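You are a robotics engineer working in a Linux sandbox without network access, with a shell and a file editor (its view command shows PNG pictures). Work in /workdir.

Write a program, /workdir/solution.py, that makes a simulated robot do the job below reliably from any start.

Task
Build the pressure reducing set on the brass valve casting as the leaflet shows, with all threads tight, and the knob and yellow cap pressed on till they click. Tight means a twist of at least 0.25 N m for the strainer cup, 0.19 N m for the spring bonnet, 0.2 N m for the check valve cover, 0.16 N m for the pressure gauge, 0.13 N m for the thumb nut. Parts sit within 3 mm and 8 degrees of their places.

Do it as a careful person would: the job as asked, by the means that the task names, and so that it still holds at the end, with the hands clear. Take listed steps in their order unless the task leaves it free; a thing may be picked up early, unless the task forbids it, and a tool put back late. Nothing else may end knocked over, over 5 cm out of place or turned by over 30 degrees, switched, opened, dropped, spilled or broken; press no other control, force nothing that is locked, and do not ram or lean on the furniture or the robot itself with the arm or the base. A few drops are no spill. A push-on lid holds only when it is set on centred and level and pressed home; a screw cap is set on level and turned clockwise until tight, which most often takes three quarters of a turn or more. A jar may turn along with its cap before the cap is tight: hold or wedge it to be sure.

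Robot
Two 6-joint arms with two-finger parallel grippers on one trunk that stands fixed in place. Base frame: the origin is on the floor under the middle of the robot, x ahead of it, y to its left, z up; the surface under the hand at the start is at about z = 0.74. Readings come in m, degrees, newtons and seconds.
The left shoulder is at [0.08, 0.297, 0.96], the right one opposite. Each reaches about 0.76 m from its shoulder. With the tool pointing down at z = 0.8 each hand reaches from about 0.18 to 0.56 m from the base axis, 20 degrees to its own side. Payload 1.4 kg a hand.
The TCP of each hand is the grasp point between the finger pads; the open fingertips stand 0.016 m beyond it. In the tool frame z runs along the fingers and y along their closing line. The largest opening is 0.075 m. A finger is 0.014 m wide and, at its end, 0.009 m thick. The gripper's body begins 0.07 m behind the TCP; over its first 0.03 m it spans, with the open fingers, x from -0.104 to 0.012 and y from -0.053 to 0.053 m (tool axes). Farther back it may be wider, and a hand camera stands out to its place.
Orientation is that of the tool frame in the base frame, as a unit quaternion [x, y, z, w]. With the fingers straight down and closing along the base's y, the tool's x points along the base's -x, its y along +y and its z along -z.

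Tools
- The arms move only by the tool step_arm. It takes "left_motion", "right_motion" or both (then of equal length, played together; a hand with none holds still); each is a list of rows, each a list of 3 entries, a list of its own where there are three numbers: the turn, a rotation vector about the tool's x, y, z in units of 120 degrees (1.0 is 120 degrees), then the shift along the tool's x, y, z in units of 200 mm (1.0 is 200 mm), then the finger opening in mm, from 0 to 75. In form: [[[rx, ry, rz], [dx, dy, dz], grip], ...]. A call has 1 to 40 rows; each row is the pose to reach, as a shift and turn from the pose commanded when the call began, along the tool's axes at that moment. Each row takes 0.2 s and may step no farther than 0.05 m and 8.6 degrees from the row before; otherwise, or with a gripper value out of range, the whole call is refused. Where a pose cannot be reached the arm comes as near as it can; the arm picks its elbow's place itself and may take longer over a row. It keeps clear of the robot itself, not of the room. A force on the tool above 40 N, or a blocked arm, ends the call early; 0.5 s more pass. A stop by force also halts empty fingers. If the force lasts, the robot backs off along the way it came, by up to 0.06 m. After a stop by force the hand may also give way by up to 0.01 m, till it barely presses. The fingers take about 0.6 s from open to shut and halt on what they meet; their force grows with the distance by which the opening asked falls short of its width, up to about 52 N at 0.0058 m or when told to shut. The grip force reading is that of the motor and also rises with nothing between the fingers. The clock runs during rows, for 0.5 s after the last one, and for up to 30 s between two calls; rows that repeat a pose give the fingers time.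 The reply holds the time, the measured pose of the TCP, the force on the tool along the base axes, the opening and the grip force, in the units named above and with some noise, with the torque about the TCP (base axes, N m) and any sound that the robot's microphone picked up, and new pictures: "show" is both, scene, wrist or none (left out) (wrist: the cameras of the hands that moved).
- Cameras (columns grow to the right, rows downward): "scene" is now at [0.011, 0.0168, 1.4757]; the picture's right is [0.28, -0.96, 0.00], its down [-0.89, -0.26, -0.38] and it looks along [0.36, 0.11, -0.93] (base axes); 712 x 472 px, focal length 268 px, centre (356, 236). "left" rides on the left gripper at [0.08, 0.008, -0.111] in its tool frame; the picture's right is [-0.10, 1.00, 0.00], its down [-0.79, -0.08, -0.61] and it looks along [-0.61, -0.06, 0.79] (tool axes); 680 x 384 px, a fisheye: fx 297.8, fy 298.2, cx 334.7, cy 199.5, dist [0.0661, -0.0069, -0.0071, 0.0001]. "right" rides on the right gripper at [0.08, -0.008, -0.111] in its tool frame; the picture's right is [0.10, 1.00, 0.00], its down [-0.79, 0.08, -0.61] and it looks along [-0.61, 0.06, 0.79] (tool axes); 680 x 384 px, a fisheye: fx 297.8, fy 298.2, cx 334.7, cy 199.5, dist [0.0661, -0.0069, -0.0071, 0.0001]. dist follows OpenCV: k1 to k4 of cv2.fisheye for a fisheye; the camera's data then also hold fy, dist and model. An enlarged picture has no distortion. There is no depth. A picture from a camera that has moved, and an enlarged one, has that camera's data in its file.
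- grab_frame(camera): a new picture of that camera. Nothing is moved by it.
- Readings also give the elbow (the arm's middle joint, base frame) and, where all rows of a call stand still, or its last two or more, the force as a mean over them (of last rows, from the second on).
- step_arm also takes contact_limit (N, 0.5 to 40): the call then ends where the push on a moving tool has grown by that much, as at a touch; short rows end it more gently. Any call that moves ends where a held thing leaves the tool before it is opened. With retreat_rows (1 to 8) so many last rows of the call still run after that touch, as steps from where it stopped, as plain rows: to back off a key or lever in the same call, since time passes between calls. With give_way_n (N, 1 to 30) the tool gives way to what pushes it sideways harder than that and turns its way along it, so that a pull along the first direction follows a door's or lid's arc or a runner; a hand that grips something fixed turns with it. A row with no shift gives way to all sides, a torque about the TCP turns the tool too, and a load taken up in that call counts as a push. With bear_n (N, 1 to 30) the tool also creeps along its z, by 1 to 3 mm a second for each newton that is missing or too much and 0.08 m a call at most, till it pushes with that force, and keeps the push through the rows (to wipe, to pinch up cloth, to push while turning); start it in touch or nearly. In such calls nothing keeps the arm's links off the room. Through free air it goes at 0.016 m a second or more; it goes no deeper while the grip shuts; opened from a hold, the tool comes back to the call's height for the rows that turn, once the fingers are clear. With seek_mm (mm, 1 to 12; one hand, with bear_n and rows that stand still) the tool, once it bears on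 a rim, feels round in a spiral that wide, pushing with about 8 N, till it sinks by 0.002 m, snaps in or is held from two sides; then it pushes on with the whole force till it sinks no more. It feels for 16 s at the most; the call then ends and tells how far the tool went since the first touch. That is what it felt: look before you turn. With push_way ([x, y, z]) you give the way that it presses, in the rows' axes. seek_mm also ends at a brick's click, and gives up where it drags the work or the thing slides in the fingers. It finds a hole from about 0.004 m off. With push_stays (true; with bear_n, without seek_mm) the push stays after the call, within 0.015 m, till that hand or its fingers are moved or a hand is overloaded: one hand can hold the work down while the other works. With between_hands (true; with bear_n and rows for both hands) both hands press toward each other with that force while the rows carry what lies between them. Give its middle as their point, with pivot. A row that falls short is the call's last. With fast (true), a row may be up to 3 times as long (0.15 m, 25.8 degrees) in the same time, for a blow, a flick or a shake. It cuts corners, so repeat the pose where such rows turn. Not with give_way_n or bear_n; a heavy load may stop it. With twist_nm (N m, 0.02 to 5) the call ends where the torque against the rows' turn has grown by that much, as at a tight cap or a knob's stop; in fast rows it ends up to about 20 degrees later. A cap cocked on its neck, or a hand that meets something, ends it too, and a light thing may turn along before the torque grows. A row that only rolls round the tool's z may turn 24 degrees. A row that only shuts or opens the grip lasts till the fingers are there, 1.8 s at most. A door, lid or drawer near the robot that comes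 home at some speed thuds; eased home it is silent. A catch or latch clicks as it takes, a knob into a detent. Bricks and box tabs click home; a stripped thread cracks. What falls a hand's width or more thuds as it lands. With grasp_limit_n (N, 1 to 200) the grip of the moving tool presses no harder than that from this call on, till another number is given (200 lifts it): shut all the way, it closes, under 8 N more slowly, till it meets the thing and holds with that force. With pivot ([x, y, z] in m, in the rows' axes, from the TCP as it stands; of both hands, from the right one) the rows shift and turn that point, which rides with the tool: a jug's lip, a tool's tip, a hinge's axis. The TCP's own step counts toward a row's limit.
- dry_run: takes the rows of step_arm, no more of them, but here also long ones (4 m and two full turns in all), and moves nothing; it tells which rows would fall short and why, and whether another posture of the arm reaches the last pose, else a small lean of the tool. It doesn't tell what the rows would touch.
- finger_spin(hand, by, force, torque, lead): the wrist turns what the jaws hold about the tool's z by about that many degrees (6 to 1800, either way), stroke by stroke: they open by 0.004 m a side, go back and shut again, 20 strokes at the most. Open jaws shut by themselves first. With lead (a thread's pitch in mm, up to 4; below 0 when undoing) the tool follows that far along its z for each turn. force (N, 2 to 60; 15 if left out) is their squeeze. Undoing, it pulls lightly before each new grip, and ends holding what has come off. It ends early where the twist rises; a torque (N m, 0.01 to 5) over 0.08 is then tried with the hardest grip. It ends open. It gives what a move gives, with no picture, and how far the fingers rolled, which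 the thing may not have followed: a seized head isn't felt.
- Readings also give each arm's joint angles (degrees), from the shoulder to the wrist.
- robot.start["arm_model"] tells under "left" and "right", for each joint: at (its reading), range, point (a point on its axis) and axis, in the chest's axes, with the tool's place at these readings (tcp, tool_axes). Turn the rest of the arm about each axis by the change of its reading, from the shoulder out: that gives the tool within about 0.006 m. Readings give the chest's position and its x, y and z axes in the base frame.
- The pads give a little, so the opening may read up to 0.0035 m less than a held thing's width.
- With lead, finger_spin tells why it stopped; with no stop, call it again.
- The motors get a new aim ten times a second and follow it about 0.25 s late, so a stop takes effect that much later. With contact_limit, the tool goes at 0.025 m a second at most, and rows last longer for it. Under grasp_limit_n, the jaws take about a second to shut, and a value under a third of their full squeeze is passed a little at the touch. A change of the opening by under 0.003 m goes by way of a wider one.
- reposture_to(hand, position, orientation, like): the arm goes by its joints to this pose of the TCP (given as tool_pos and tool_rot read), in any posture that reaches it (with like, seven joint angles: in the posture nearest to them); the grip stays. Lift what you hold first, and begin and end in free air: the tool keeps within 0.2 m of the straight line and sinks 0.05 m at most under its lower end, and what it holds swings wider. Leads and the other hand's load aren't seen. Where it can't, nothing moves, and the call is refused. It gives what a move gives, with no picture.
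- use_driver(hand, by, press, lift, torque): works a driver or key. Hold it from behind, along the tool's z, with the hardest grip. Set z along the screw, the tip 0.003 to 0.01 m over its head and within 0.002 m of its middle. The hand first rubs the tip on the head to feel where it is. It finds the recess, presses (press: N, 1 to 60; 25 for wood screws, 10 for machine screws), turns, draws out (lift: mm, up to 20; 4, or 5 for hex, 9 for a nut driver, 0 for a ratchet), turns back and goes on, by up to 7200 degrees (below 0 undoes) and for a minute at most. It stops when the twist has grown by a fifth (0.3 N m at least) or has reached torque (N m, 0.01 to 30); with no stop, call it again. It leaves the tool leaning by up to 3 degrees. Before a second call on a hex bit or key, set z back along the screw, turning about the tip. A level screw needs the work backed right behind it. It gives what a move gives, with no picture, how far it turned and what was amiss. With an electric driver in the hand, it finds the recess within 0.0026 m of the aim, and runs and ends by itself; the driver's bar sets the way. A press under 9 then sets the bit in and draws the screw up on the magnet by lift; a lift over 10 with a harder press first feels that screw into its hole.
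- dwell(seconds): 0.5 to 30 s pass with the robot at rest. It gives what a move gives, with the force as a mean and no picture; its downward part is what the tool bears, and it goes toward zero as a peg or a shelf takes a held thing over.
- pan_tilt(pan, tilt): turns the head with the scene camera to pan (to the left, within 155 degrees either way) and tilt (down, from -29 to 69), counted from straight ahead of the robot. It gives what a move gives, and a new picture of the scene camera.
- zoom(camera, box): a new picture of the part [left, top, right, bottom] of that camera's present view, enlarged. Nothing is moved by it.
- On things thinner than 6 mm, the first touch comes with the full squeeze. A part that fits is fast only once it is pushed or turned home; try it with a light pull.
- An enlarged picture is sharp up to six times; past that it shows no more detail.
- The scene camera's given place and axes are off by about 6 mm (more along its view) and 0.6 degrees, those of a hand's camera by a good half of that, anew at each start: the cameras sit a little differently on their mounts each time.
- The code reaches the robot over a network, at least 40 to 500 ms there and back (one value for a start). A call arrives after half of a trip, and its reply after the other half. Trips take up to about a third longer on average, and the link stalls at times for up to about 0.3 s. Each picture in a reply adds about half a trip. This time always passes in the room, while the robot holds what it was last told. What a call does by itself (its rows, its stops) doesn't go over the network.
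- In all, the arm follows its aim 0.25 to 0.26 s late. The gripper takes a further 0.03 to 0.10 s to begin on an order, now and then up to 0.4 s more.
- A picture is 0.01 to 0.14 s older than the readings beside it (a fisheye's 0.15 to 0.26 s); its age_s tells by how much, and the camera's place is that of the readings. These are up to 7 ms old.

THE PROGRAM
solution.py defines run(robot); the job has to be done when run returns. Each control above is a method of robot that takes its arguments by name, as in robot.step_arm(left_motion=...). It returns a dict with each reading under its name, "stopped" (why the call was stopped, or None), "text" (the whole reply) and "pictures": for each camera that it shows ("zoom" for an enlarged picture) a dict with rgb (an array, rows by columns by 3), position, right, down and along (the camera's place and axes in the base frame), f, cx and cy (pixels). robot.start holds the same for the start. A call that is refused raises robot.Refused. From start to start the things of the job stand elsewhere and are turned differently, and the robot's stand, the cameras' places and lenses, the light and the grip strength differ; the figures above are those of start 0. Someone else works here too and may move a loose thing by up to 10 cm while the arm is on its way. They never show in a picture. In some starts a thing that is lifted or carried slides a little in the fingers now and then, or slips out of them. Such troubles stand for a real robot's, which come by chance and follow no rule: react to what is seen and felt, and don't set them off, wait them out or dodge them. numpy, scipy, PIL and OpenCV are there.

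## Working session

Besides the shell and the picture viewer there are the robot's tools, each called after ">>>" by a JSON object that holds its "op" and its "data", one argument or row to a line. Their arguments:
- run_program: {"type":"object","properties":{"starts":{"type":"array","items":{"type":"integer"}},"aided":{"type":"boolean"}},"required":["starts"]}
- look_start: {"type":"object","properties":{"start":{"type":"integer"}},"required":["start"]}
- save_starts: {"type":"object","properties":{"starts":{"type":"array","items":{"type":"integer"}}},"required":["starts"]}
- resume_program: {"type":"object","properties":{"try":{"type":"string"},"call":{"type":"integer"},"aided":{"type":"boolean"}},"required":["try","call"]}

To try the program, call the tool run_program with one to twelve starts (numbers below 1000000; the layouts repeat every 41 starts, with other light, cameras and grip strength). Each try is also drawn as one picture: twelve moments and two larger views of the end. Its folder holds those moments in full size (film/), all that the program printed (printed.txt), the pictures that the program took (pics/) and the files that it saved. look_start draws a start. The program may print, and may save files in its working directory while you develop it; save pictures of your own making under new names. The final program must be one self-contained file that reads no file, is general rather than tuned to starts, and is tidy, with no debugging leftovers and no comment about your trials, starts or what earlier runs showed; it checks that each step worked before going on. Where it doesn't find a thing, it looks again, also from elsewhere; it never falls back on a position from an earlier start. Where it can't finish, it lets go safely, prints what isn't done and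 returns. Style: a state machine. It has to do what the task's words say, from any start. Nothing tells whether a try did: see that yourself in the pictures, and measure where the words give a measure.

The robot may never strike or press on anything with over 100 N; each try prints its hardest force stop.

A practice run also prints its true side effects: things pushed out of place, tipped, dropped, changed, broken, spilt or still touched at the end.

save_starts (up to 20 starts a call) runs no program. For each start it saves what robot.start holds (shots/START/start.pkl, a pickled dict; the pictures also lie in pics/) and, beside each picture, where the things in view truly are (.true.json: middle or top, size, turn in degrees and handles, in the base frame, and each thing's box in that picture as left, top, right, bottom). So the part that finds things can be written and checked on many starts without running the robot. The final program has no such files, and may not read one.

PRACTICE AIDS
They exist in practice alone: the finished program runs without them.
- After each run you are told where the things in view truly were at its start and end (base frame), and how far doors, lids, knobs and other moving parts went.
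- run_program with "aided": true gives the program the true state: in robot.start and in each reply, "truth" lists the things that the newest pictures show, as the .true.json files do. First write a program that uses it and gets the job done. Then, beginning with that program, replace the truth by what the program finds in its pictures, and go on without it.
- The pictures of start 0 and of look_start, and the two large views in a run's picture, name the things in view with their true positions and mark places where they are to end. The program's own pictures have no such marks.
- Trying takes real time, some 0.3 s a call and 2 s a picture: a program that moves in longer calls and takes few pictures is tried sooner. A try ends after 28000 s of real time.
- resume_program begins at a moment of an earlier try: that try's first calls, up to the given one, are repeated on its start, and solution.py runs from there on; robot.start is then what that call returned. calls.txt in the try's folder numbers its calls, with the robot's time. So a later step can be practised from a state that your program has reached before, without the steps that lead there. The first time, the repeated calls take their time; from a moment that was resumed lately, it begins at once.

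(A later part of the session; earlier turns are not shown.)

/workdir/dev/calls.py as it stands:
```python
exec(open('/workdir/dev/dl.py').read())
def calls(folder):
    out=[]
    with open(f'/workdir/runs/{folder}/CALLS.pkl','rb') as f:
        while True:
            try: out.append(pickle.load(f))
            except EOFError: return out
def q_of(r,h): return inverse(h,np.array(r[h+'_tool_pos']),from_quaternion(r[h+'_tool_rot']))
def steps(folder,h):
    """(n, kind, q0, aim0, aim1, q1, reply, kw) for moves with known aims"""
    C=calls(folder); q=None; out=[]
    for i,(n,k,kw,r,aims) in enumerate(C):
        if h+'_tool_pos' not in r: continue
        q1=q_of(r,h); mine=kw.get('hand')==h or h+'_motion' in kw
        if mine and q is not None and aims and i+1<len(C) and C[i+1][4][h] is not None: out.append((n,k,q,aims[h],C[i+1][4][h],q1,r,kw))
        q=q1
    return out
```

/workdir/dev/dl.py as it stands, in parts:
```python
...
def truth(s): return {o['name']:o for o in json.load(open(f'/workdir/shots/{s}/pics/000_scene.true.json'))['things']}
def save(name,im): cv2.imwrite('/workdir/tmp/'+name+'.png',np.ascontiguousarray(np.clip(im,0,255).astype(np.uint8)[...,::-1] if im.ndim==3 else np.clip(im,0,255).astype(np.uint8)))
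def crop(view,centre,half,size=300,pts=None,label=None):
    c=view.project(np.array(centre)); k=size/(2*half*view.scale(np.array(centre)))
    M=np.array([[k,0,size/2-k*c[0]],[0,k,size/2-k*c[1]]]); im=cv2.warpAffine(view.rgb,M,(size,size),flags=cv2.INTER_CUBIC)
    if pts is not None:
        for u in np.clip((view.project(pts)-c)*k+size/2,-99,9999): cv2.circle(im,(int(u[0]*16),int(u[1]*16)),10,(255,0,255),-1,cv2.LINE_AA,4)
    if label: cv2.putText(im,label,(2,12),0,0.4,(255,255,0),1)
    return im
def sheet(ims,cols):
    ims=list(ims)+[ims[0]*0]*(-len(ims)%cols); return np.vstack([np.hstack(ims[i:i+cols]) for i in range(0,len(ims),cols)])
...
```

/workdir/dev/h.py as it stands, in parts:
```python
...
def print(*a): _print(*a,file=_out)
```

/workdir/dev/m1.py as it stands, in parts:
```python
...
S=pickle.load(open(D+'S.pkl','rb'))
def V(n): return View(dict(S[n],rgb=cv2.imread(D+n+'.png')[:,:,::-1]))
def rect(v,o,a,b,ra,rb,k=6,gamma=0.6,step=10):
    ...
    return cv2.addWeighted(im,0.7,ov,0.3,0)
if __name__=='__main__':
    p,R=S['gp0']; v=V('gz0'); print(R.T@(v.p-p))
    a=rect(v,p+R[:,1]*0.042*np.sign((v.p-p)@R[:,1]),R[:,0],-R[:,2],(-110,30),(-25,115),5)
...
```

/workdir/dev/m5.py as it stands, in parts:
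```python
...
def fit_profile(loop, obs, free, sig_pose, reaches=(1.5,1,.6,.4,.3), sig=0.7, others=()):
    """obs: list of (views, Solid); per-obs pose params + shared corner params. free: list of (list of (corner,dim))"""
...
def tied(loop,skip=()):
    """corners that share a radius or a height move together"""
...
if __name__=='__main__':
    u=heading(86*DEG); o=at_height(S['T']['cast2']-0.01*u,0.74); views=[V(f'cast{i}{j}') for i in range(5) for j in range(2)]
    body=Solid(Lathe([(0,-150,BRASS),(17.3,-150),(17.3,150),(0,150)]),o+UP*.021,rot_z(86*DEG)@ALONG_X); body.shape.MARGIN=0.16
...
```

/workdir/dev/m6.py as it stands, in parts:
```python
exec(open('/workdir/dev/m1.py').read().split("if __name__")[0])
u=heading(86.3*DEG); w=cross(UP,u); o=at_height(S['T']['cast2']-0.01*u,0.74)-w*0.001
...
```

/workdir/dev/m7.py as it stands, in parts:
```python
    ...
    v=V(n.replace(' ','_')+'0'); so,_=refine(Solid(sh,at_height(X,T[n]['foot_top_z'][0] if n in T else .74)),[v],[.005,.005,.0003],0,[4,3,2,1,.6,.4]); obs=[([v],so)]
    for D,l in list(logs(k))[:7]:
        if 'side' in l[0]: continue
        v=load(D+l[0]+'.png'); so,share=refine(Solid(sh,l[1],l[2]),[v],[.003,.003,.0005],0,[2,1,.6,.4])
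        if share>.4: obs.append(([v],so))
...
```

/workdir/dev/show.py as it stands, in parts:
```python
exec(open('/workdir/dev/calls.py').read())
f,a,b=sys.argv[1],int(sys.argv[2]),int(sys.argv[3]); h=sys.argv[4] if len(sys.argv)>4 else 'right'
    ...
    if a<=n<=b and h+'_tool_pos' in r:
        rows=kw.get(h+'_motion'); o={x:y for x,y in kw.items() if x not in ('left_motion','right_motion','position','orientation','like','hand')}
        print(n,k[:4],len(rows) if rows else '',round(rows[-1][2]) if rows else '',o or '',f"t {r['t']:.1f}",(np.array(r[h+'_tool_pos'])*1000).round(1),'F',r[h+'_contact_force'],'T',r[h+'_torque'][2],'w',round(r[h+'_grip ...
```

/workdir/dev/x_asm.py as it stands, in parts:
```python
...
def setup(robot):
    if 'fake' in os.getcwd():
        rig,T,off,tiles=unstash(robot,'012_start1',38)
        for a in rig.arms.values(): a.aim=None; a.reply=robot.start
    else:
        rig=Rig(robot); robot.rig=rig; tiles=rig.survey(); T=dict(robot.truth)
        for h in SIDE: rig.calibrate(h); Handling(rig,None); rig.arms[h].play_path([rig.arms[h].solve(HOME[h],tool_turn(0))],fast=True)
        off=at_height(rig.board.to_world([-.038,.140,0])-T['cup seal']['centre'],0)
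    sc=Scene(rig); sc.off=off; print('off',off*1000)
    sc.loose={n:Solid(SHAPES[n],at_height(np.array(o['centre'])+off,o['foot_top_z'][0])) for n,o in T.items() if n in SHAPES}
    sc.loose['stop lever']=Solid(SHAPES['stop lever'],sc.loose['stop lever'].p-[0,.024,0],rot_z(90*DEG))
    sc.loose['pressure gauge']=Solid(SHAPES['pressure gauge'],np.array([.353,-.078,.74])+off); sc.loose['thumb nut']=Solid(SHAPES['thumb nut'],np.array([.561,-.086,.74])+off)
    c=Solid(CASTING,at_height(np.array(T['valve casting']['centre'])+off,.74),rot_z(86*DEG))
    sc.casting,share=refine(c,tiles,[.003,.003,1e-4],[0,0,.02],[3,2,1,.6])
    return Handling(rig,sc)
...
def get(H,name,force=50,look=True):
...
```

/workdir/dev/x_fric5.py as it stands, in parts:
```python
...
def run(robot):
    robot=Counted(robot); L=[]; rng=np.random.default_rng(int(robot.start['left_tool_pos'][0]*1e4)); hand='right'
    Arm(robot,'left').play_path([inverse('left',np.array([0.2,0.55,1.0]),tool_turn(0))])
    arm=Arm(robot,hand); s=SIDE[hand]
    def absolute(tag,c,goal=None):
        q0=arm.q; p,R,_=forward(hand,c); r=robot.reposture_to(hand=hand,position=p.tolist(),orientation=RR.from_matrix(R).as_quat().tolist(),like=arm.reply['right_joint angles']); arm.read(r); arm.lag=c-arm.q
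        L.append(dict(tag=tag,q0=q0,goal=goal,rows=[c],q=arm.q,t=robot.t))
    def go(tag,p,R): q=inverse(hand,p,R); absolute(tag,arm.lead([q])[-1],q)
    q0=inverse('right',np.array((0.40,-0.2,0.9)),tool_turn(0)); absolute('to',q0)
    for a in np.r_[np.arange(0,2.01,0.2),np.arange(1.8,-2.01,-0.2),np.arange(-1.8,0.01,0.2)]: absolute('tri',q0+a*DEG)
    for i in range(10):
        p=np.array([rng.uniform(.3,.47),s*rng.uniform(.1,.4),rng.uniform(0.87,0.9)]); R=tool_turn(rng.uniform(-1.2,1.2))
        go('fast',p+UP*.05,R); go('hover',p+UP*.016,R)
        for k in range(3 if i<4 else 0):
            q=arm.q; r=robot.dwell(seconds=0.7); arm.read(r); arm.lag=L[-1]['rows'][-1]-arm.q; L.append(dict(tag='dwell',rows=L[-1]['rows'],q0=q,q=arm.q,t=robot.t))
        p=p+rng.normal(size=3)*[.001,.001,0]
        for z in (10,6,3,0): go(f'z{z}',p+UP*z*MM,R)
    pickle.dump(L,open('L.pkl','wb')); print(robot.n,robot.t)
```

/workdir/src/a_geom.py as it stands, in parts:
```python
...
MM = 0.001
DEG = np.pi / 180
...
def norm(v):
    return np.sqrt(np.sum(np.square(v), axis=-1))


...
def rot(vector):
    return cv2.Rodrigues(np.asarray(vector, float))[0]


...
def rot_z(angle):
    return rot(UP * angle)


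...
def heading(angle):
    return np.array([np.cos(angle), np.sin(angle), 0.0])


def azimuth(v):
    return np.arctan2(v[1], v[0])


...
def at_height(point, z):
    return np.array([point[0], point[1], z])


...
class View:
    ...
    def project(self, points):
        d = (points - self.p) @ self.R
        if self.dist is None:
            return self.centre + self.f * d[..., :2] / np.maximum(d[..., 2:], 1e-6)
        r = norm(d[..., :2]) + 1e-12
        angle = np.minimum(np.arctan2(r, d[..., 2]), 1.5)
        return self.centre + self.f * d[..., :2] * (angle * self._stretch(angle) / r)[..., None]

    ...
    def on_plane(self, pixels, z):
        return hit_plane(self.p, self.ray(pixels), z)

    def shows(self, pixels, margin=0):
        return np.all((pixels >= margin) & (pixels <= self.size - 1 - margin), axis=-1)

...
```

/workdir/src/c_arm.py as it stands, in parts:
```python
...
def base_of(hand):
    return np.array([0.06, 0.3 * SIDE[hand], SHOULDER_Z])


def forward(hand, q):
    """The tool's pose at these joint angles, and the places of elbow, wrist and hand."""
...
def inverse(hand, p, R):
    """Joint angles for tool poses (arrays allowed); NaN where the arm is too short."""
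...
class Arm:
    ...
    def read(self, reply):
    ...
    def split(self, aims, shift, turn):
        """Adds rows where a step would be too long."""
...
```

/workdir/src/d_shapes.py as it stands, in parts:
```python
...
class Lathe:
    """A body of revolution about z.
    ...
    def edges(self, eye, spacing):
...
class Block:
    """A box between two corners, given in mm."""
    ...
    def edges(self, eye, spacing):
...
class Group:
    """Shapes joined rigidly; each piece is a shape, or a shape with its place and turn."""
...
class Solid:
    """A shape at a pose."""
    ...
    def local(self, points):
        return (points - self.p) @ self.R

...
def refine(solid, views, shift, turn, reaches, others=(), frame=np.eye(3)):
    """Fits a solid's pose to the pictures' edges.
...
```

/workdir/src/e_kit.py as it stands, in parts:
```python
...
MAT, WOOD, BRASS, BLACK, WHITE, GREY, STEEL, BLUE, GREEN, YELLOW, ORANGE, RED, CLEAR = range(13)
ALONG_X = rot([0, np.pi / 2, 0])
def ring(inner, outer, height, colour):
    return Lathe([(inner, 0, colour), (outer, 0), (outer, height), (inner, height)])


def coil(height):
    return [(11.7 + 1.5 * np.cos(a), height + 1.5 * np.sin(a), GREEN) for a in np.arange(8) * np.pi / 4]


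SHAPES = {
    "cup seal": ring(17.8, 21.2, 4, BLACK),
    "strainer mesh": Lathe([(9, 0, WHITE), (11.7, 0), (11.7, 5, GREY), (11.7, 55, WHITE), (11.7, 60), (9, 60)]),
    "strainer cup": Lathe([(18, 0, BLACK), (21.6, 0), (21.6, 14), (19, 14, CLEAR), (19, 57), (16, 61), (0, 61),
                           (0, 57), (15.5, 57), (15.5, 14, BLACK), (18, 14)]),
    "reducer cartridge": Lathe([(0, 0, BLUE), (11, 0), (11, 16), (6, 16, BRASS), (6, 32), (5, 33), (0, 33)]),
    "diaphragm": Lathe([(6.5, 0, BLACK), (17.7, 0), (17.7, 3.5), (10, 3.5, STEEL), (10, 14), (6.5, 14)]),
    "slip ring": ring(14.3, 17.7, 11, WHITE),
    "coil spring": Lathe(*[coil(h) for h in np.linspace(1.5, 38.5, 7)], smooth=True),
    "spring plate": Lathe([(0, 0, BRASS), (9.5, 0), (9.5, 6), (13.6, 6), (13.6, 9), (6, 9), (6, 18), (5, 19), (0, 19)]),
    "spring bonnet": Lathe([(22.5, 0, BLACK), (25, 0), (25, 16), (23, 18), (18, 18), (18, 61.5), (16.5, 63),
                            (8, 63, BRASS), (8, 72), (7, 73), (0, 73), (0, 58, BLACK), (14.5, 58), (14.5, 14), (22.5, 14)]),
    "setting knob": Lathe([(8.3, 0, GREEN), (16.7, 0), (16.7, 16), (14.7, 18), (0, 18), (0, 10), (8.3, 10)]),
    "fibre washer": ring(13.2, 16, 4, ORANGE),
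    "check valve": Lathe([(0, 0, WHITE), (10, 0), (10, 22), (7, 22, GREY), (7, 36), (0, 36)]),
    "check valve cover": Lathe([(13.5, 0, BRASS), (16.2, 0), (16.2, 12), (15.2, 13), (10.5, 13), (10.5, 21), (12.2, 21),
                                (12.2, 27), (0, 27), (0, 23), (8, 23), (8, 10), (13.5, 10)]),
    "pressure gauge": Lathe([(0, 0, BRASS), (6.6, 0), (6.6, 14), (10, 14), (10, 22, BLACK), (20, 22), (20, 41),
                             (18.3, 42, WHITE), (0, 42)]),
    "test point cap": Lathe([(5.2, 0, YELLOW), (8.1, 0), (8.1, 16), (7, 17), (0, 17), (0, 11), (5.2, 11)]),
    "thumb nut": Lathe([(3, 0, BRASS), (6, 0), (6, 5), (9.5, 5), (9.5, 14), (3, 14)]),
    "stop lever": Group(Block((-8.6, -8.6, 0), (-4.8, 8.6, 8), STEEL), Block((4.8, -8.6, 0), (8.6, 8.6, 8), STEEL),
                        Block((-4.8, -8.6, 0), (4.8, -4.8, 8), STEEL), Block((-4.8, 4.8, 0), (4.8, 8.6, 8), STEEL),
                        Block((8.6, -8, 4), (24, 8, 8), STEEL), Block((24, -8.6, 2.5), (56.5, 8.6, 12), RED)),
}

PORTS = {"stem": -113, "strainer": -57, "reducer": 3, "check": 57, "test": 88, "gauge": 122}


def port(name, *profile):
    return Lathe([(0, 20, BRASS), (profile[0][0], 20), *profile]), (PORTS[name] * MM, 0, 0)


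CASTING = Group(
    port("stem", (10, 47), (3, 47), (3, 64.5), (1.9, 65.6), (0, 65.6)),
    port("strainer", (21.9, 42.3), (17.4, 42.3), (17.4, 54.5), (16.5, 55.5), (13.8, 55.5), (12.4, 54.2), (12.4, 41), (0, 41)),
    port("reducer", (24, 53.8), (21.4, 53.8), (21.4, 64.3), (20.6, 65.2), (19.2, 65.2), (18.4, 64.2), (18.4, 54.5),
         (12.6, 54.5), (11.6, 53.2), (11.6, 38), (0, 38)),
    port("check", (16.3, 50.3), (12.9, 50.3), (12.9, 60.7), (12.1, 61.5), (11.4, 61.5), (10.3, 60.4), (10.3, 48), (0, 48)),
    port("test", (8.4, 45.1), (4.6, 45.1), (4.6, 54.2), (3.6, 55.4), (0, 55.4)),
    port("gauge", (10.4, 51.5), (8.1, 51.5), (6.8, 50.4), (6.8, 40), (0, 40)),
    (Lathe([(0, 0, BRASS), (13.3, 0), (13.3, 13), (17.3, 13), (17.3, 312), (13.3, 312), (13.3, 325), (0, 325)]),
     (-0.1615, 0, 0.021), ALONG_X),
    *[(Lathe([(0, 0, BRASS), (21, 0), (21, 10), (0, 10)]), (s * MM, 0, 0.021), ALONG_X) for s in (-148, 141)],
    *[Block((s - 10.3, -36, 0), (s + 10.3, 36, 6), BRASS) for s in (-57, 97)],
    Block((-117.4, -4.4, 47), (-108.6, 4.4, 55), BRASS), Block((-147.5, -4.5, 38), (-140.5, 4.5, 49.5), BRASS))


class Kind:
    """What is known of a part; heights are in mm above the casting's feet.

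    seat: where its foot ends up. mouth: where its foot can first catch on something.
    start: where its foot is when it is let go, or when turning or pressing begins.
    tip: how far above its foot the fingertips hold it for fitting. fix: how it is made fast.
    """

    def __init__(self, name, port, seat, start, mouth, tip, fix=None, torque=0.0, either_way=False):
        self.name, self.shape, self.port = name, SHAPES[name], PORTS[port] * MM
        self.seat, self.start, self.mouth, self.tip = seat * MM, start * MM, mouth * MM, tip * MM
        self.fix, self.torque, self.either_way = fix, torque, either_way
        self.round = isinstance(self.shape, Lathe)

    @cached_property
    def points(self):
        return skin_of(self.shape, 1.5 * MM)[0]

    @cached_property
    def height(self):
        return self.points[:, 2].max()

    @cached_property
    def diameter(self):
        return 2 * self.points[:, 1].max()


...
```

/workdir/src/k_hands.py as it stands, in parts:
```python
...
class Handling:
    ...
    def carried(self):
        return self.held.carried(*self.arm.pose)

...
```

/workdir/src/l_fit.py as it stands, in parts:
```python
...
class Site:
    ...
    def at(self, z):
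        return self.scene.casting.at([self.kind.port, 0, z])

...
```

```bash
cd /workdir && sed -i "s/    for D,l in list(logs(k))\[:7\]:/    for DD,l in [x for x in logs(k) if 'side' not in x[1][0]][:6]:/; s/v=load(D+l\[0\]+'.png'); so,share/v=load(DD+l[0]+'.png'); so,share/" dev/m7.py && python3 dev/m7.py
```

```text
cup seal 5 0.88 [0.042, 0.042, 0.004] [(18.0, 0.0), (20.6, 0.0), (21.5, 0.0), (21.5, 3.3), (21.3, 3.7), (18.5, 3.7), (17.9, 3.1)]
fibre washer 2 0.73 [0.032, 0.032, 0.004] [(12.9, 0.0), (16.5, 0.0), (16.5, 3.2), (13.4, 3.2)]
slip ring 4 0.81 [0.035, 0.035, 0.011] [(14.6, 0.0), (17.9, 0.0), (17.9, 10.0), (14.6, 10.0)]
diaphragm 5 0.82 [0.035, 0.035, 0.014] [(0.0, 0.0), (18.0, 0.0), (18.0, 2.9), (10.0, 2.9), (10.0, 12.3), (9.0, 13.2), (6.4, 13.2), (6.4, 3.7), (0.0, 3.7)]
check valve cover 3 0.66 [0.032, 0.032, 0.027] [(13.5, 0.0), (16.5, 0.0), (16.5, 11.4), (15.5, 12.5), (10.9, 12.5), (10.9, 21.1), (12.4, 21.1), (12.4, 26.1), (11.9, 27.6), (0.0, 27.6), (0.0, 23.0), (8.0, 23.0), (8.0, 10.0), (13.5, 10.0)]
pressure gauge 3 0.89 None [(0.0, 0.0), (6.6, 0.0), (6.6, 14.0), (9.6, 14.0), (9.6, 23.0), (18.5, 23.0), (20.4, 24.2), (20.4, 41.1), (18.4, 42.2), (0.0, 42.2)]
thumb nut 7 0.76 None [(3.5, 0.0), (6.0, 0.0), (6.0, 4.8), (9.4, 4.8), (9.4, 13.6), (9.4, 13.7), (3.5, 13.7)]
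spring plate 2 0.8 [0.027, 0.027, 0.019] [(0.0, 0.0), (9.1, 0.0), (9.1, 5.9), (13.6, 5.9), (13.6, 8.9), (6.0, 8.9), (6.0, 17.9), (5.0, 18.9), (0.0, 18.9)]
test point cap 5 0.74 [0.016, 0.016, 0.017] [(5.2, 0.0), (8.1, 0.0), (8.1, 15.5), (7.0, 17.2), (0.0, 17.2), (0.0, 11.0), (5.2, 11.0)]
setting knob 3 0.85 [0.033, 0.033, 0.018] [(8.3, 0.0), (17.0, 0.0), (17.0, 15.8), (15.0, 17.9), (0.0, 17.9), (0.0, 10.0), (8.3, 10.0)]
check valve 3 0.75 [0.02, 0.02, 0.036] [(0.0, 0.0), (10.0, 0.0), (10.0, 22.1), (7.0, 22.1), (7.0, 35.2), (0.0, 35.2)]
reducer cartridge 5 0.83 [0.022, 0.022, 0.033] [(0.0, 0.0), (11.0, 0.0), (11.0, 15.9), (6.0, 15.9), (6.0, 31.6), (4.7, 32.9), (0.0, 32.9)]
strainer mesh 3 0.56 [0.023, 0.023, 0.06] [(9.0, 0.0), (11.6, 0.0), (11.6, 5.3), (11.6, 54.5), (11.6, 60.4), (9.4, 60.4)]
strainer cup 6 0.66 [0.043, 0.043, 0.061] [(18.1, 0.0), (21.6, 0.0), (21.6, 14.1), (19.3, 14.1), (19.3, 55.0), (16.5, 60.9), (0.0, 60.9), (0.0, 57.0), (15.5, 57.0), (15.5, 14.0), (18.0, 14.0)]
spring bonnet 3 0.86 [0.05, 0.05, 0.073] [(22.5, 0.0), (25.4, 0.0), (25.4, 16.7), (23.5, 18.9), (18.4, 18.9), (18.4, 60.4), (17.0, 62.0), (8.0, 62.0), (8.0, 71.7), (6.8, 73.0), (0.0, 73.0), (0.0, 58.0), (14.5, 58.0), (14.5, 14.0), (22.5, 14.0)]
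```

View /workdir/tmp/m.png

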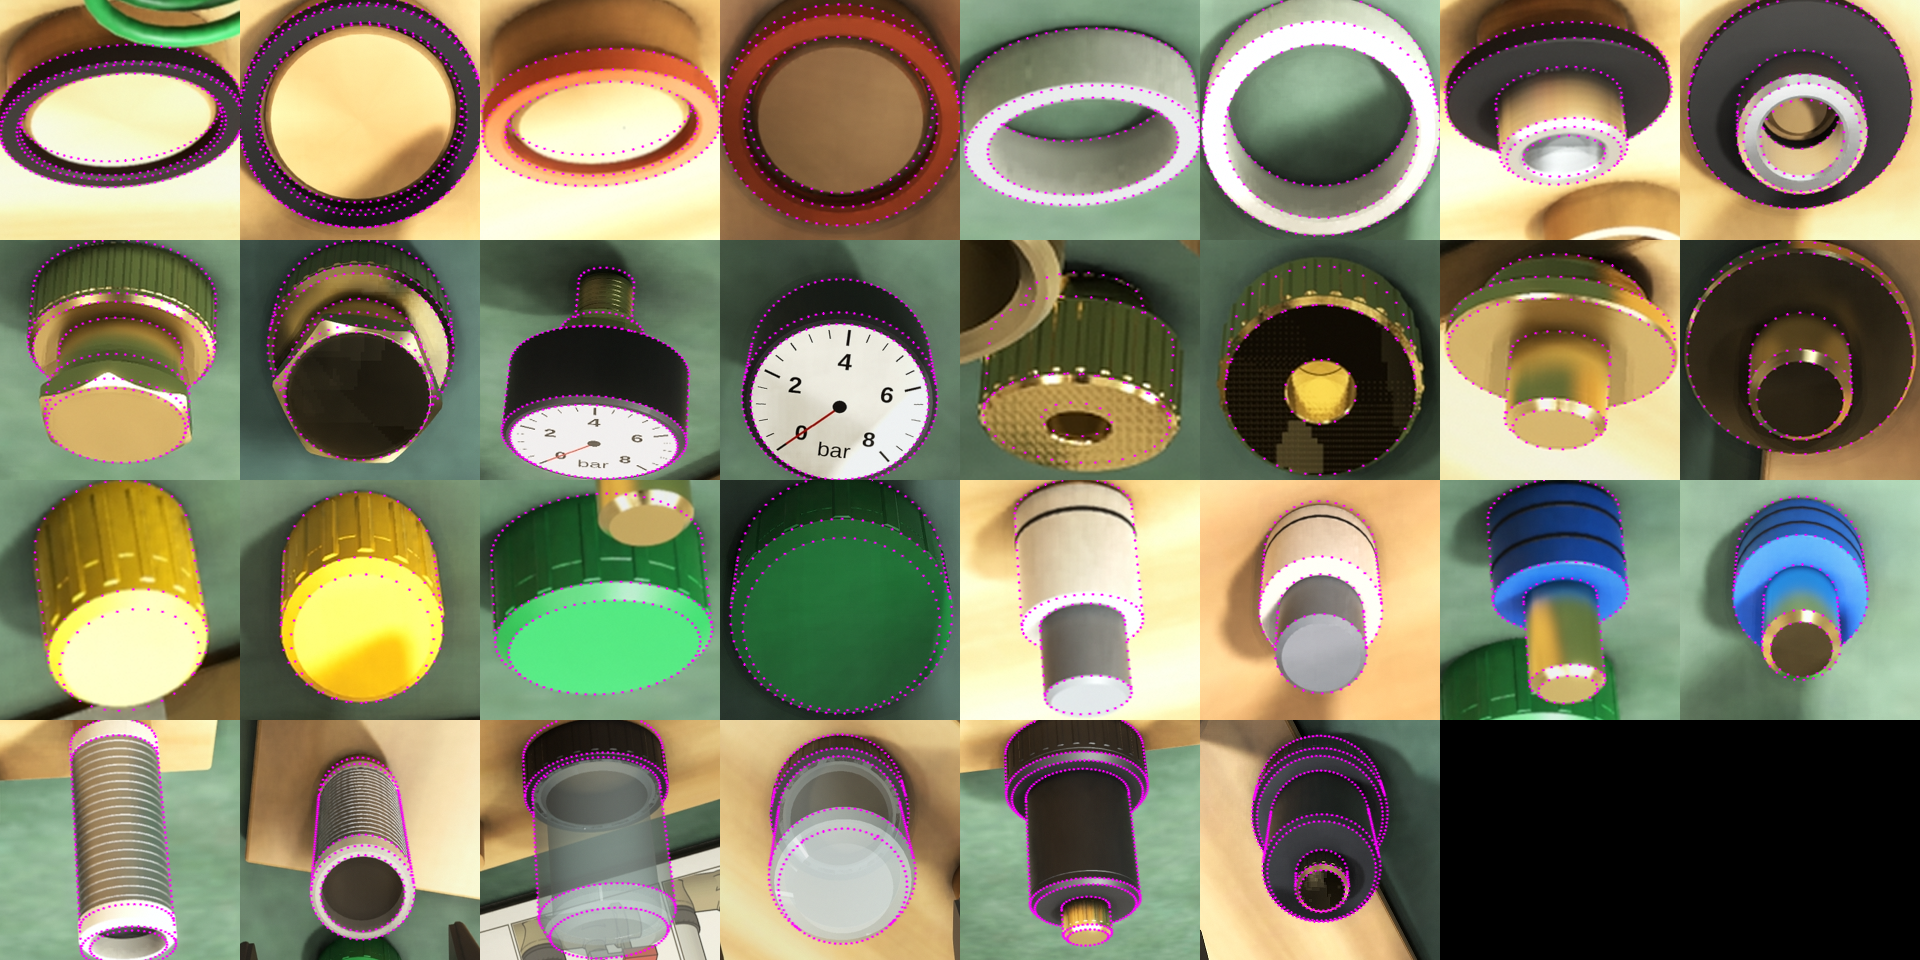

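```bash
cd /workdir && rm -f tmp/m.png; python3 - <<'E'
import re
s=open('src/e_kit.py').read()
a=s.index('SHAPES = {'); b=s.index('PORTS = {')
s=s[:a]+'''SHAPES = {
    "cup seal": ring(18, 21.5, 3.6, BLACK),
    "strainer mesh": Lathe([(9.3, 0, WHITE), (11.6, 0), (11.6, 5.3, GREY), (11.6, 54.7, WHITE), (11.6, 60),
                            (9.3, 60, BLACK)]),
    "strainer cup": Lathe([(18, 0, BLACK), (21.6, 0), (21.6, 14), (19.3, 14, CLEAR), (19.3, 55), (16.5, 61), (0, 61),
                           (0, 57), (15.5, 57), (15.5, 14, BLACK), (18, 14)]),
    "reducer cartridge": Lathe([(0, 0, BLUE), (11, 0), (11, 16), (6, 16, BRASS), (6, 31.7), (4.8, 33), (0, 33)]),
    "diaphragm": Lathe([(6.4, 0, BLACK), (18, 0), (18, 3), (10, 3, STEEL), (10, 12.3), (9, 13.2), (6.4, 13.2)]),
    "slip ring": ring(14.6, 17.9, 10, WHITE),
    "coil spring": Lathe(*[coil(h) for h in np.linspace(1.5, 38.5, 7)], smooth=True),
    "spring plate": Lathe([(0, 0, BRASS), (9.2, 0), (9.2, 6), (13.6, 6), (13.6, 9), (6, 9), (6, 18), (5, 19), (0, 19)]),
    "spring bonnet": Lathe([(22.5, 0, BLACK), (25.3, 0), (25.3, 16.7), (23.5, 18.8), (18.3, 18.8), (18.3, 60.4),
                            (17, 62), (8, 62, BRASS), (8, 71.7), (6.8, 73), (0, 73), (0, 58, BLACK), (14.5, 58),
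                            (14.5, 14), (22.5, 14)]),
    "setting knob": Lathe([(8.3, 0, GREEN), (17, 0), (17, 15.9), (15, 18), (0, 18), (0, 10), (8.3, 10)]),
    "fibre washer": ring(13.3, 16.5, 3.2, ORANGE),
    "check valve": Lathe([(0, 0, WHITE), (10, 0), (10, 22), (7, 22, GREY), (7, 35.4), (0, 35.4)]),
    "check valve cover": Lathe([(13.5, 0, BRASS), (16.5, 0), (16.5, 11.4), (15.5, 12.5), (10.9, 12.5), (10.9, 21),
                                (12.6, 21), (12.6, 26), (11.9, 27.4), (0, 27.4), (0, 23), (8, 23), (8, 10),
                                (13.5, 10)]),
    "pressure gauge": Lathe([(0, 0, BRASS), (6.6, 0), (6.6, 14), (9.6, 14), (9.6, 23, BLACK), (18.5, 23), (20.3, 24.2),
                             (20.3, 41), (18.4, 42, WHITE), (0, 42)]),
    "test point cap": Lathe([(5.2, 0, YELLOW), (8.1, 0), (8.1, 15.5), (7, 17), (0, 17), (0, 11), (5.2, 11)]),
    "thumb nut": Lathe([(3.5, 0, BRASS), (6, 0), (6, 4.8), (9.4, 4.8), (9.4, 13.8), (3.5, 13.8)]),
    "stop lever": Group(Block((-8.9, -7.4, 0), (-4.85, 7.4, 8), STEEL), Block((4.85, -7.4, 0), (8.9, 7.4, 8), STEEL),
                        Block((-4.85, -7.4, 0), (4.85, -3.5, 8), STEEL), Block((-4.85, 3.5, 0), (4.85, 7.4, 8), STEEL),
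                        Block((8.9, -7.4, 4.5), (24, 7.4, 8), STEEL), Block((24, -8.3, 2), (55.5, 8.3, 11.5), RED)),
}

'''+s[b:]
open('src/e_kit.py','w').write(s)
E
python3 - <<'E'
exec(open('/workdir/dev/m1.py').read().split("\nif __name__")[0])
u=heading(86*DEG); o=at_height(S['T']['cast2']-0.01*u,0.74); views=[V(f'cast{i}{j}') for i in range(5) for j in range(2)]
c,sh=refine(Solid(CASTING,o,rot_z(86*DEG)),views,[.004,.004,1e-4],[0,0,.02],[4,3,2,1,.6,.4]); print(sh,c.p-o,azimuth(c.R[:,0])/DEG)
ims=[]
for v in (views[0],views[1],views[4],views[5],views[8],views[9]):
    X=v.on_plane(v.size/2,.775); ims.append(crop(v,X,.05,640,c.edges(v.p,1.5*MM)[0]))
save('m',sheet(ims,3))
E
```

```text
0.5088784462981604 [ 0.  0. -0.] 86.52003778364258
```

View /workdir/tmp/m.png

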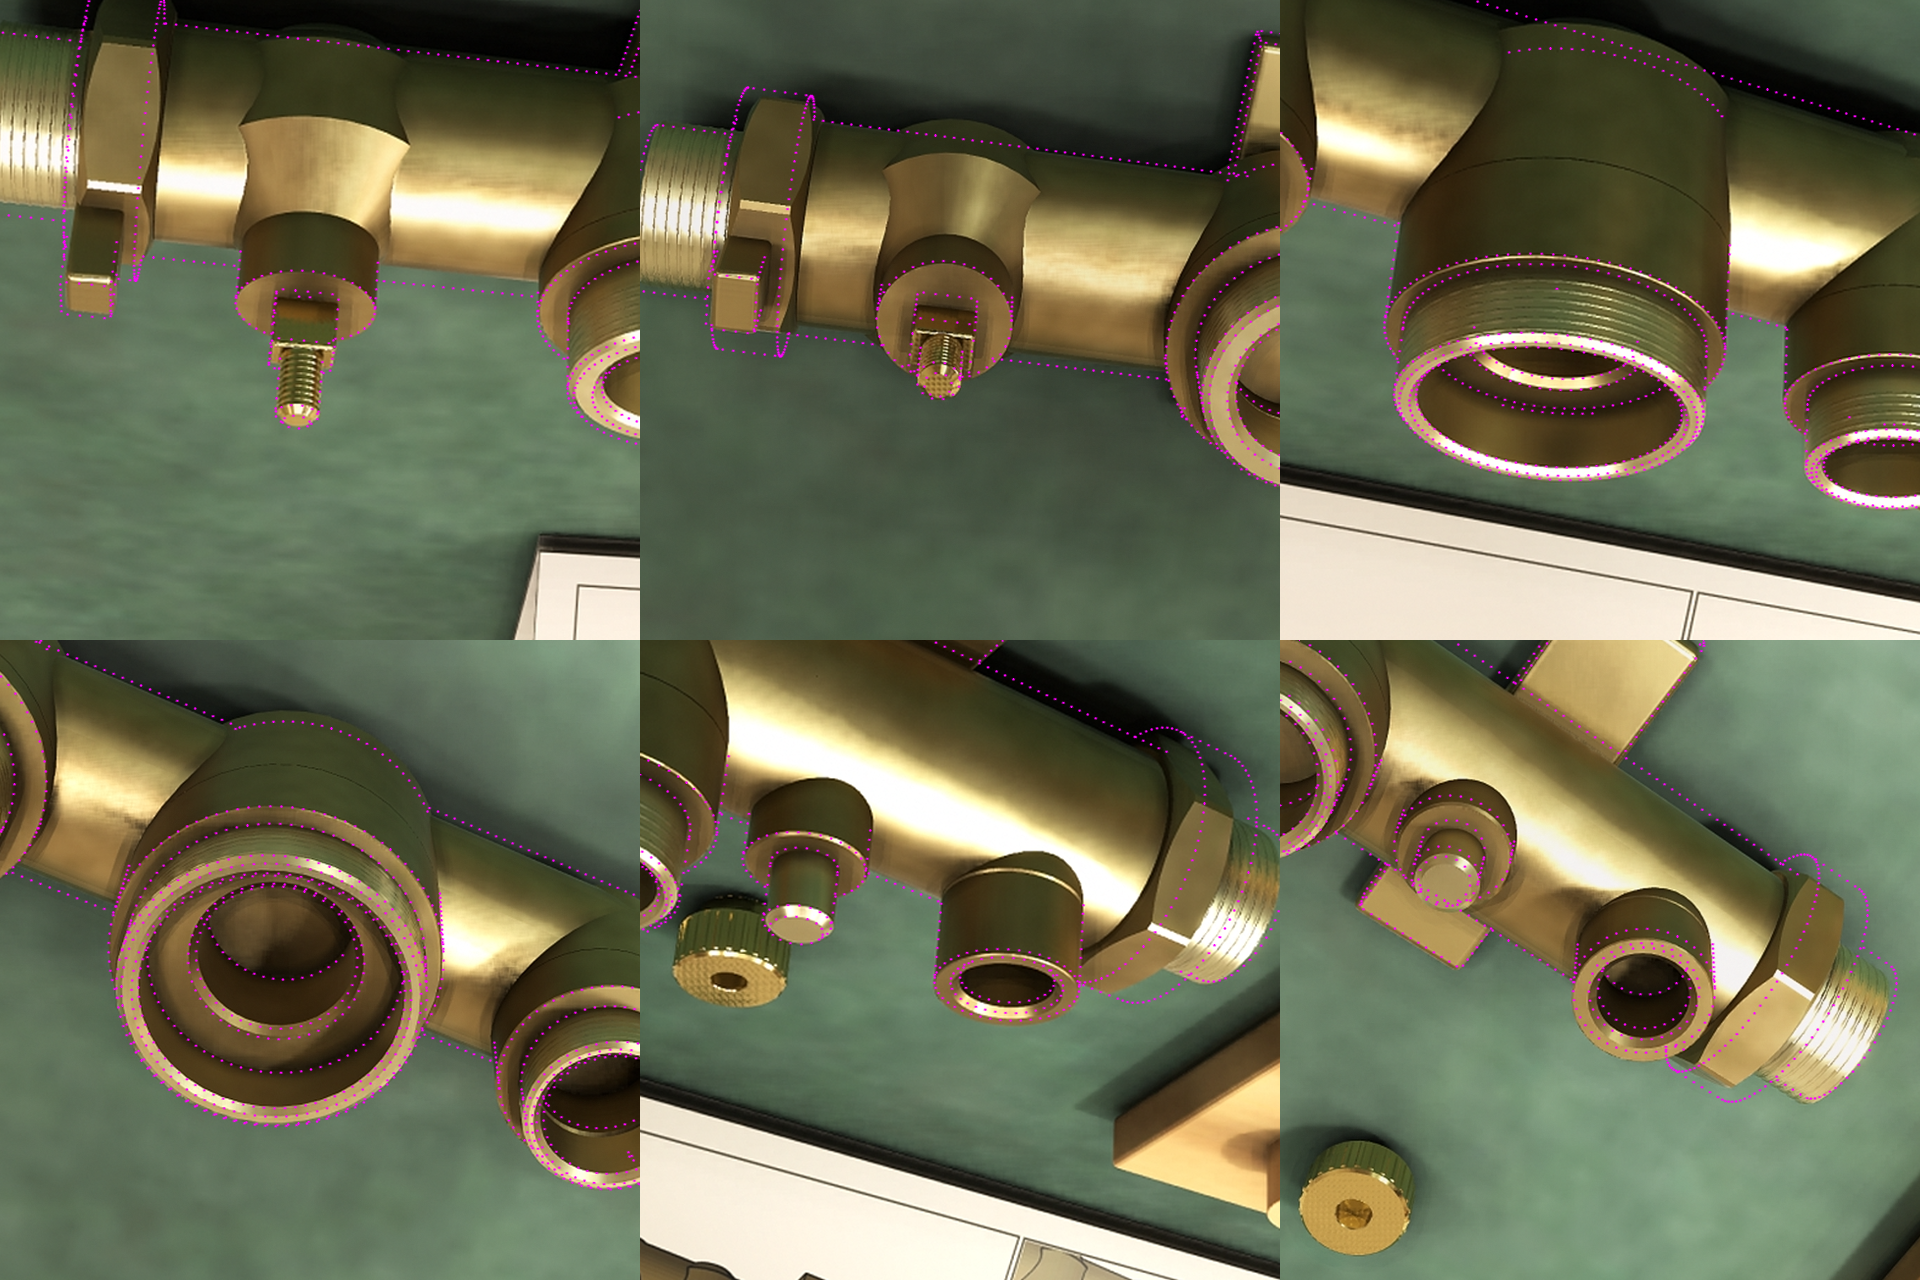

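```bash
cd /workdir && rm -f tmp/m.png; cat > dev/m8.py <<'E'
exec(open('/workdir/dev/m5.py').read().split('\nif __name__')[0])
u=heading(86*DEG); o=at_height(S['T']['cast2']-0.01*u,0.74); views=[V(f'cast{i}{j}') for i in range(5) for j in range(2)]
c,sh=refine(Solid(CASTING,o,rot_z(86*DEG)),views,[.004,.004,1e-4],[0,0,.02],[4,3,2,1,.6,.4])
P={'stem':[(0,30),(10,30),(10,48),(3,48),(3,64.5),(1.9,65.6),(0,65.6)],
'strainer':[(0,30),(21.9,30),(21.9,42.3),(17.4,42.3),(17.4,54.5),(16.5,55.5),(13.8,55.5),(12.4,54.2),(12.4,37),(0,37)],
'reducer':[(0,30),(24.3,30),(24.3,53.5),(21.4,53.5),(21.4,64.3),(20.6,65.2),(19.2,65.2),(18.4,64.2),(18.4,53),(12.9,53),(11.9,52),(11.9,37),(0,37)],
'check':[(0,30),(16.3,30),(16.3,50),(12.9,50),(12.9,60.7),(12.1,61.5),(11.4,61.5),(10.3,60.4),(10.3,37),(0,37)],
'test':[(0,30),(8.4,30),(8.4,44.6),(4.6,44.6),(4.6,54.2),(3.6,55.4),(0,55.4)],
'gauge':[(0,30),(10.4,30),(10.4,51.5),(8.1,51.5),(6.8,50.4),(6.8,37),(0,37)]}
pieces=[p.carried(c.p,c.R) for p in CASTING.pieces]
for i,(n,loop) in enumerate(P.items()):
    loop=[q+((0,) if k==0 else ()) for k,q in enumerate(loop)]
    so=Solid(Lathe(loop),pieces[i].p); vs=[v for v in views if v.shows(v.project(so.at([0,0,.05])),110)]
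    b,(so,),share=fit_profile(loop,[(vs,so)],tied(loop,(30,37)),[.002,.002,1e-6,1e-6,1e-6,1e-6],others=pieces[:i]+pieces[i+1:],reaches=(1.2,1,.6,.4,.3),sig=.6)
    print(n,len(vs),round(share,2),c.local(so.p)*1000,[tuple(np.round(q,1).tolist()) for q in b])
loop=[(0,0,0),(12.8,0),(12.8,13),(16.3,13),(16.3,312),(12.8,312),(12.8,325),(0,325)]
b,(so,),share=fit_profile(loop,[(views,Solid(Lathe(loop),pieces[6].p,pieces[6].R))],tied(loop),[.001,.001,.002,1e-6,1e-6,1e-6],others=pieces[:6]+pieces[7:],reaches=(2,1.5,1,.6,.4),sig=1)
print(share,c.local(so.p)*1000,b.tolist())
for k in range(7,len(pieces)):
    so,share=refine(pieces[k],views,.002,0,[2,1,.6,.4],pieces[:k]+pieces[k+1:]); print(k,round(share,2),c.local(so.middle)*1000,CASTING.pieces[k].middle*1000)
ims=[]
for v,s in ((views[1],-135),(views[9],135)):
    for z in (.021,):
        ims.append(rect(v,c.at([s*MM,0,z]),c.R[:,0],c.R[:,1],(-40,40),(-30,30),12,step=5)); print(c.local(v.p)*1000)
save('m',np.hstack(ims))
E
python3 dev/m8.py
```

```text
stem 2 0.84 [-112.88   -0.37   -0.  ] [(0.0, 30.0), (10.0, 30.0), (10.0, 47.0), (3.0, 47.0), (3.0, 64.1), (1.9, 65.2), (0.0, 65.2)]
strainer 2 0.77 [-56.92  -0.02  -0.  ] [(0.0, 30.0), (22.0, 30.0), (22.0, 42.2), (17.4, 42.2), (17.4, 54.4), (16.5, 55.5), (13.8, 55.5), (12.5, 54.1), (12.5, 37.0), (0.0, 37.0)]
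reducer 2 0.69 [2.87 0.33 0.  ] [(0.0, 30.0), (23.8, 30.0), (23.8, 54.1), (21.3, 54.1), (21.3, 64.4), (20.5, 65.4), (19.3, 65.4), (18.4, 64.4), (18.4, 54.5), (12.5, 54.5), (12.0, 52.7), (12.0, 37.0), (0.0, 37.0)]
check 2 0.79 [56.24  0.6   0.  ] [(0.0, 30.0), (16.3, 30.0), (16.3, 50.5), (12.9, 50.5), (12.9, 60.8), (11.4, 61.7), (11.4, 61.7), (10.3, 60.6), (10.3, 37.0), (0.0, 37.0)]
test 4 0.58 [88.11  0.19  0.  ] [(0.0, 30.0), (8.4, 30.0), (8.4, 45.1), (4.5, 45.1), (4.5, 54.3), (3.5, 55.4), (0.0, 55.4)]
gauge 2 0.82 [122.79  -1.4    0.  ] [(0.0, 30.0), (10.4, 30.0), (10.4, 51.5), (8.1, 51.5), (6.8, 50.3), (6.8, 37.0), (0.0, 37.0)]
0.46641669079988585 [-161.4     0.88   21.82] [[0.0, 0.6731741722726037], [12.72167751941979, 0.6731741722726037], [12.72167751941979, 12.99999999998869], [16.267509222271283, 12.99999999998869], [16.267509222271283, 311.9999999999966], [11.632904141242367, 311.9999999999966], [11.632904141242367, 324.4227796049559], [0.0, 324.4227796049559]]
7 0.26 [-142.56   -2.19   18.23] [-143.   -0.   21.]
8 0.19 [145.08   1.74  21.97] [146.  -0.  21.]
9 0.67 [-56.81  -0.84   1.74] [-57.   0.   3.]
10 0.58 [96.93 -0.76  3.4 ] [97.  0.  3.]
11 0.66 [-112.89   -0.27   51.48] [-113.    0.   51.]
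12 0.79 [-143.48    0.25   43.31] [-144.      0.     43.75]
[-116.45  119.85  270.05]
[ 54.07 100.74 270.59]
```

View /workdir/tmp/m.png

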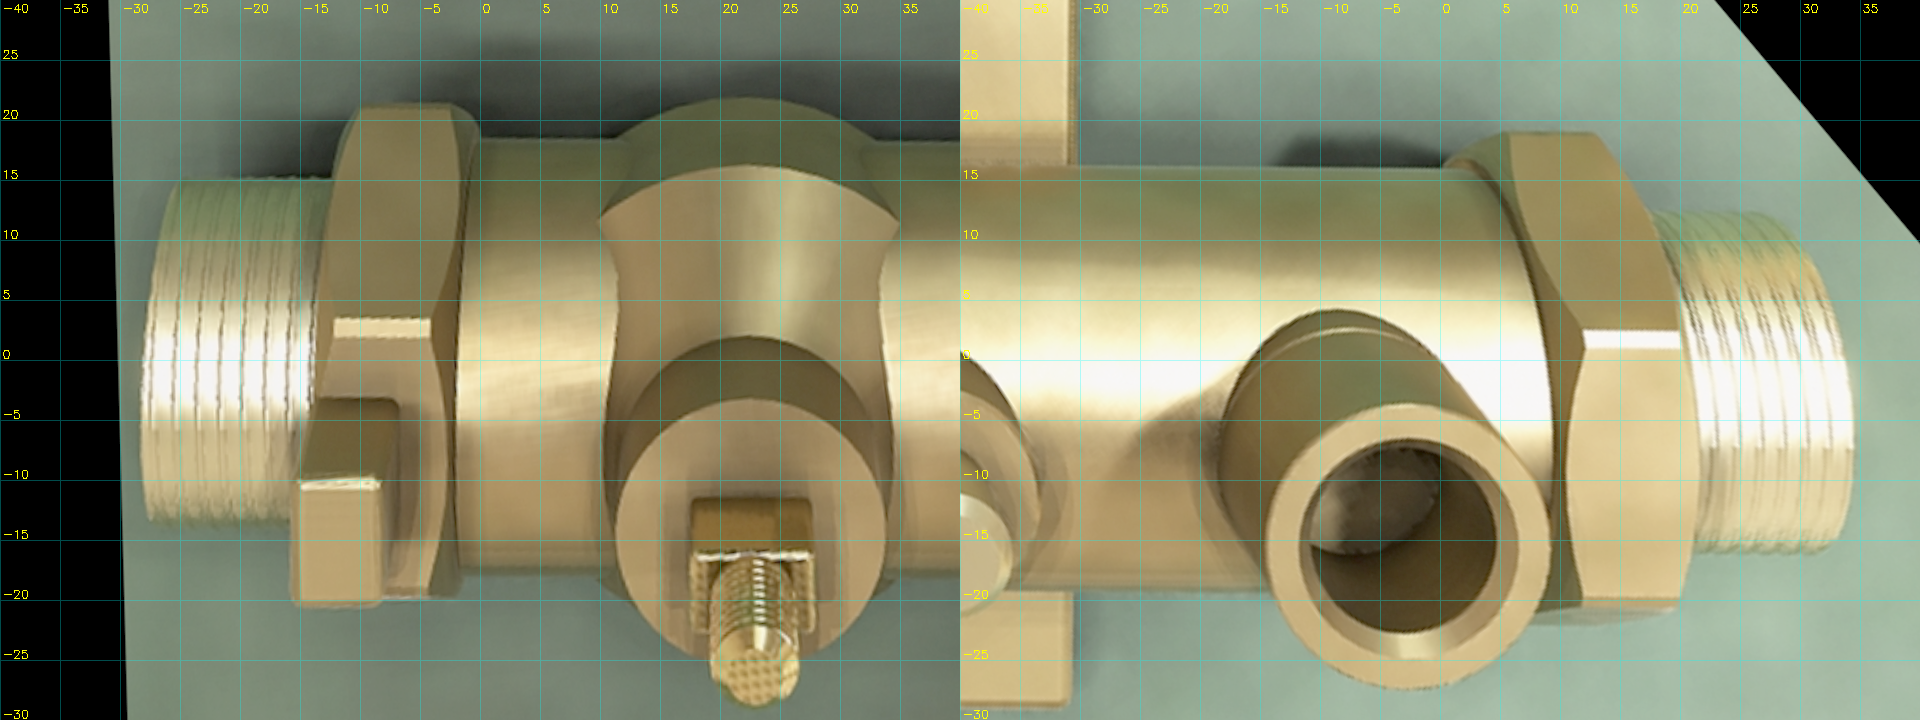

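```bash
cd /workdir && python3 - <<'E'
s=open('src/e_kit.py').read()
a=s.index('def port('); b=s.index('class Kind:')
s=s[:a]+'''def port(name, *profile):
    return Lathe([(0, 14, BRASS), *profile]), (PORTS[name] * MM, 0, 0)


CASTING = Group(
    port("stem", (17, 14), (19.5, 25), (10, 39), (10, 47.3), (3, 47.3), (3, 64.3), (1.9, 65.4), (0, 65.4)),
    port("strainer", (19, 14), (22, 30), (22, 42.2), (17.4, 42.2), (17.4, 54.5), (16.5, 55.5), (13.8, 55.5),
         (12.5, 54.2), (12.5, 37), (0, 37)),
    port("reducer", (21, 14), (24, 30), (24, 53.6), (21.4, 53.6), (21.4, 64.3), (20.6, 65.2), (19.2, 65.2),
         (18.4, 64.2), (18.4, 53.4), (12.8, 53.4), (11.8, 52.4), (11.8, 37), (0, 37)),
    port("check", (14, 14), (16.3, 30), (16.3, 50), (12.9, 50), (12.9, 60.7), (12.1, 61.5), (11.4, 61.5), (10.3, 60.4),
         (10.3, 37), (0, 37)),
    port("test", (8.4, 14), (8.4, 45), (4.6, 45), (4.6, 54.2), (3.6, 55.4), (0, 55.4)),
    port("gauge", (10.4, 14), (10.4, 51.5), (8.1, 51.5), (6.8, 50.4), (6.8, 37), (0, 37)),
    (Lathe([(0, 0, BRASS), (12.8, 0), (12.8, 13), (19.3, 13), (19.3, 25), (16.3, 25), (16.3, 299), (19.3, 299),
            (19.3, 311), (12.8, 311), (12.8, 324), (0, 324)]), (-0.161, 0, 0.0215), ALONG_X),
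    *[Block((s - 10.3, -36, 0), (s + 10.3, 36, 6), BRASS) for s in (-57, 97)],
    Block((-117.4, -3.1, 47), (-108.6, 3.1, 55), BRASS), Block((-147, -4.3, 38), (-140, 4.3, 49), BRASS))


'''+s[b:]
open('src/e_kit.py','w').write(s)
E
tail -5 runs/021_start1/OUT.txt | cut -c1-200; python3 - <<'E'
exec(open('/workdir/dev/calls.py').read())
C=calls('021_start1')
for n,k,kw,r,a in C[-5:]:
    print(n,k,len(kw.get('right_motion',[])),r.get('right_tool_pos'),r.get('right_joint angles'),r.get('left_tool_pos'),'|',r.get('stopped'),'|',r['text'][-260:].replace('\n',' ') if k=='dry_run' else '')
print(np.round(C[-1][4]['right']/DEG)); print([l for l in C[-1][3]['text'].split('\n') if ':' not in l[:26]])
rows=C[-1][2]['right_motion']; p0,R0,_=forward('right',C[-1][4]['right'])
for t,s,g in rows: p=p0+R0@np.array(s)*.2; print(p*1000,np.round(inverse('right',p,R0@rot(np.array(t)*120*DEG))/DEG))
for s in range(20):
    c=truth(s)['valve casting']; P=np.array(c['centre'])+np.array(list(PORTS.values()))[:,None]*MM*heading(c['yaw']*DEG)
    print(s,c['centre'][:2],c['yaw'],np.round(norm((P-base_of('right'))[:,:2])*1000))
E
```

```text
tail: cannot open 'runs/021_start1/OUT.txt' for reading: No such file or directory
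Traceback (most recent call last):
  File "<stdin>", line 2, in <module>
  File "<string>", line 4, in calls
FileNotFoundError: [Errno 2] No such file or directory: '/workdir/runs/021_start1/CALLS.pkl'
```

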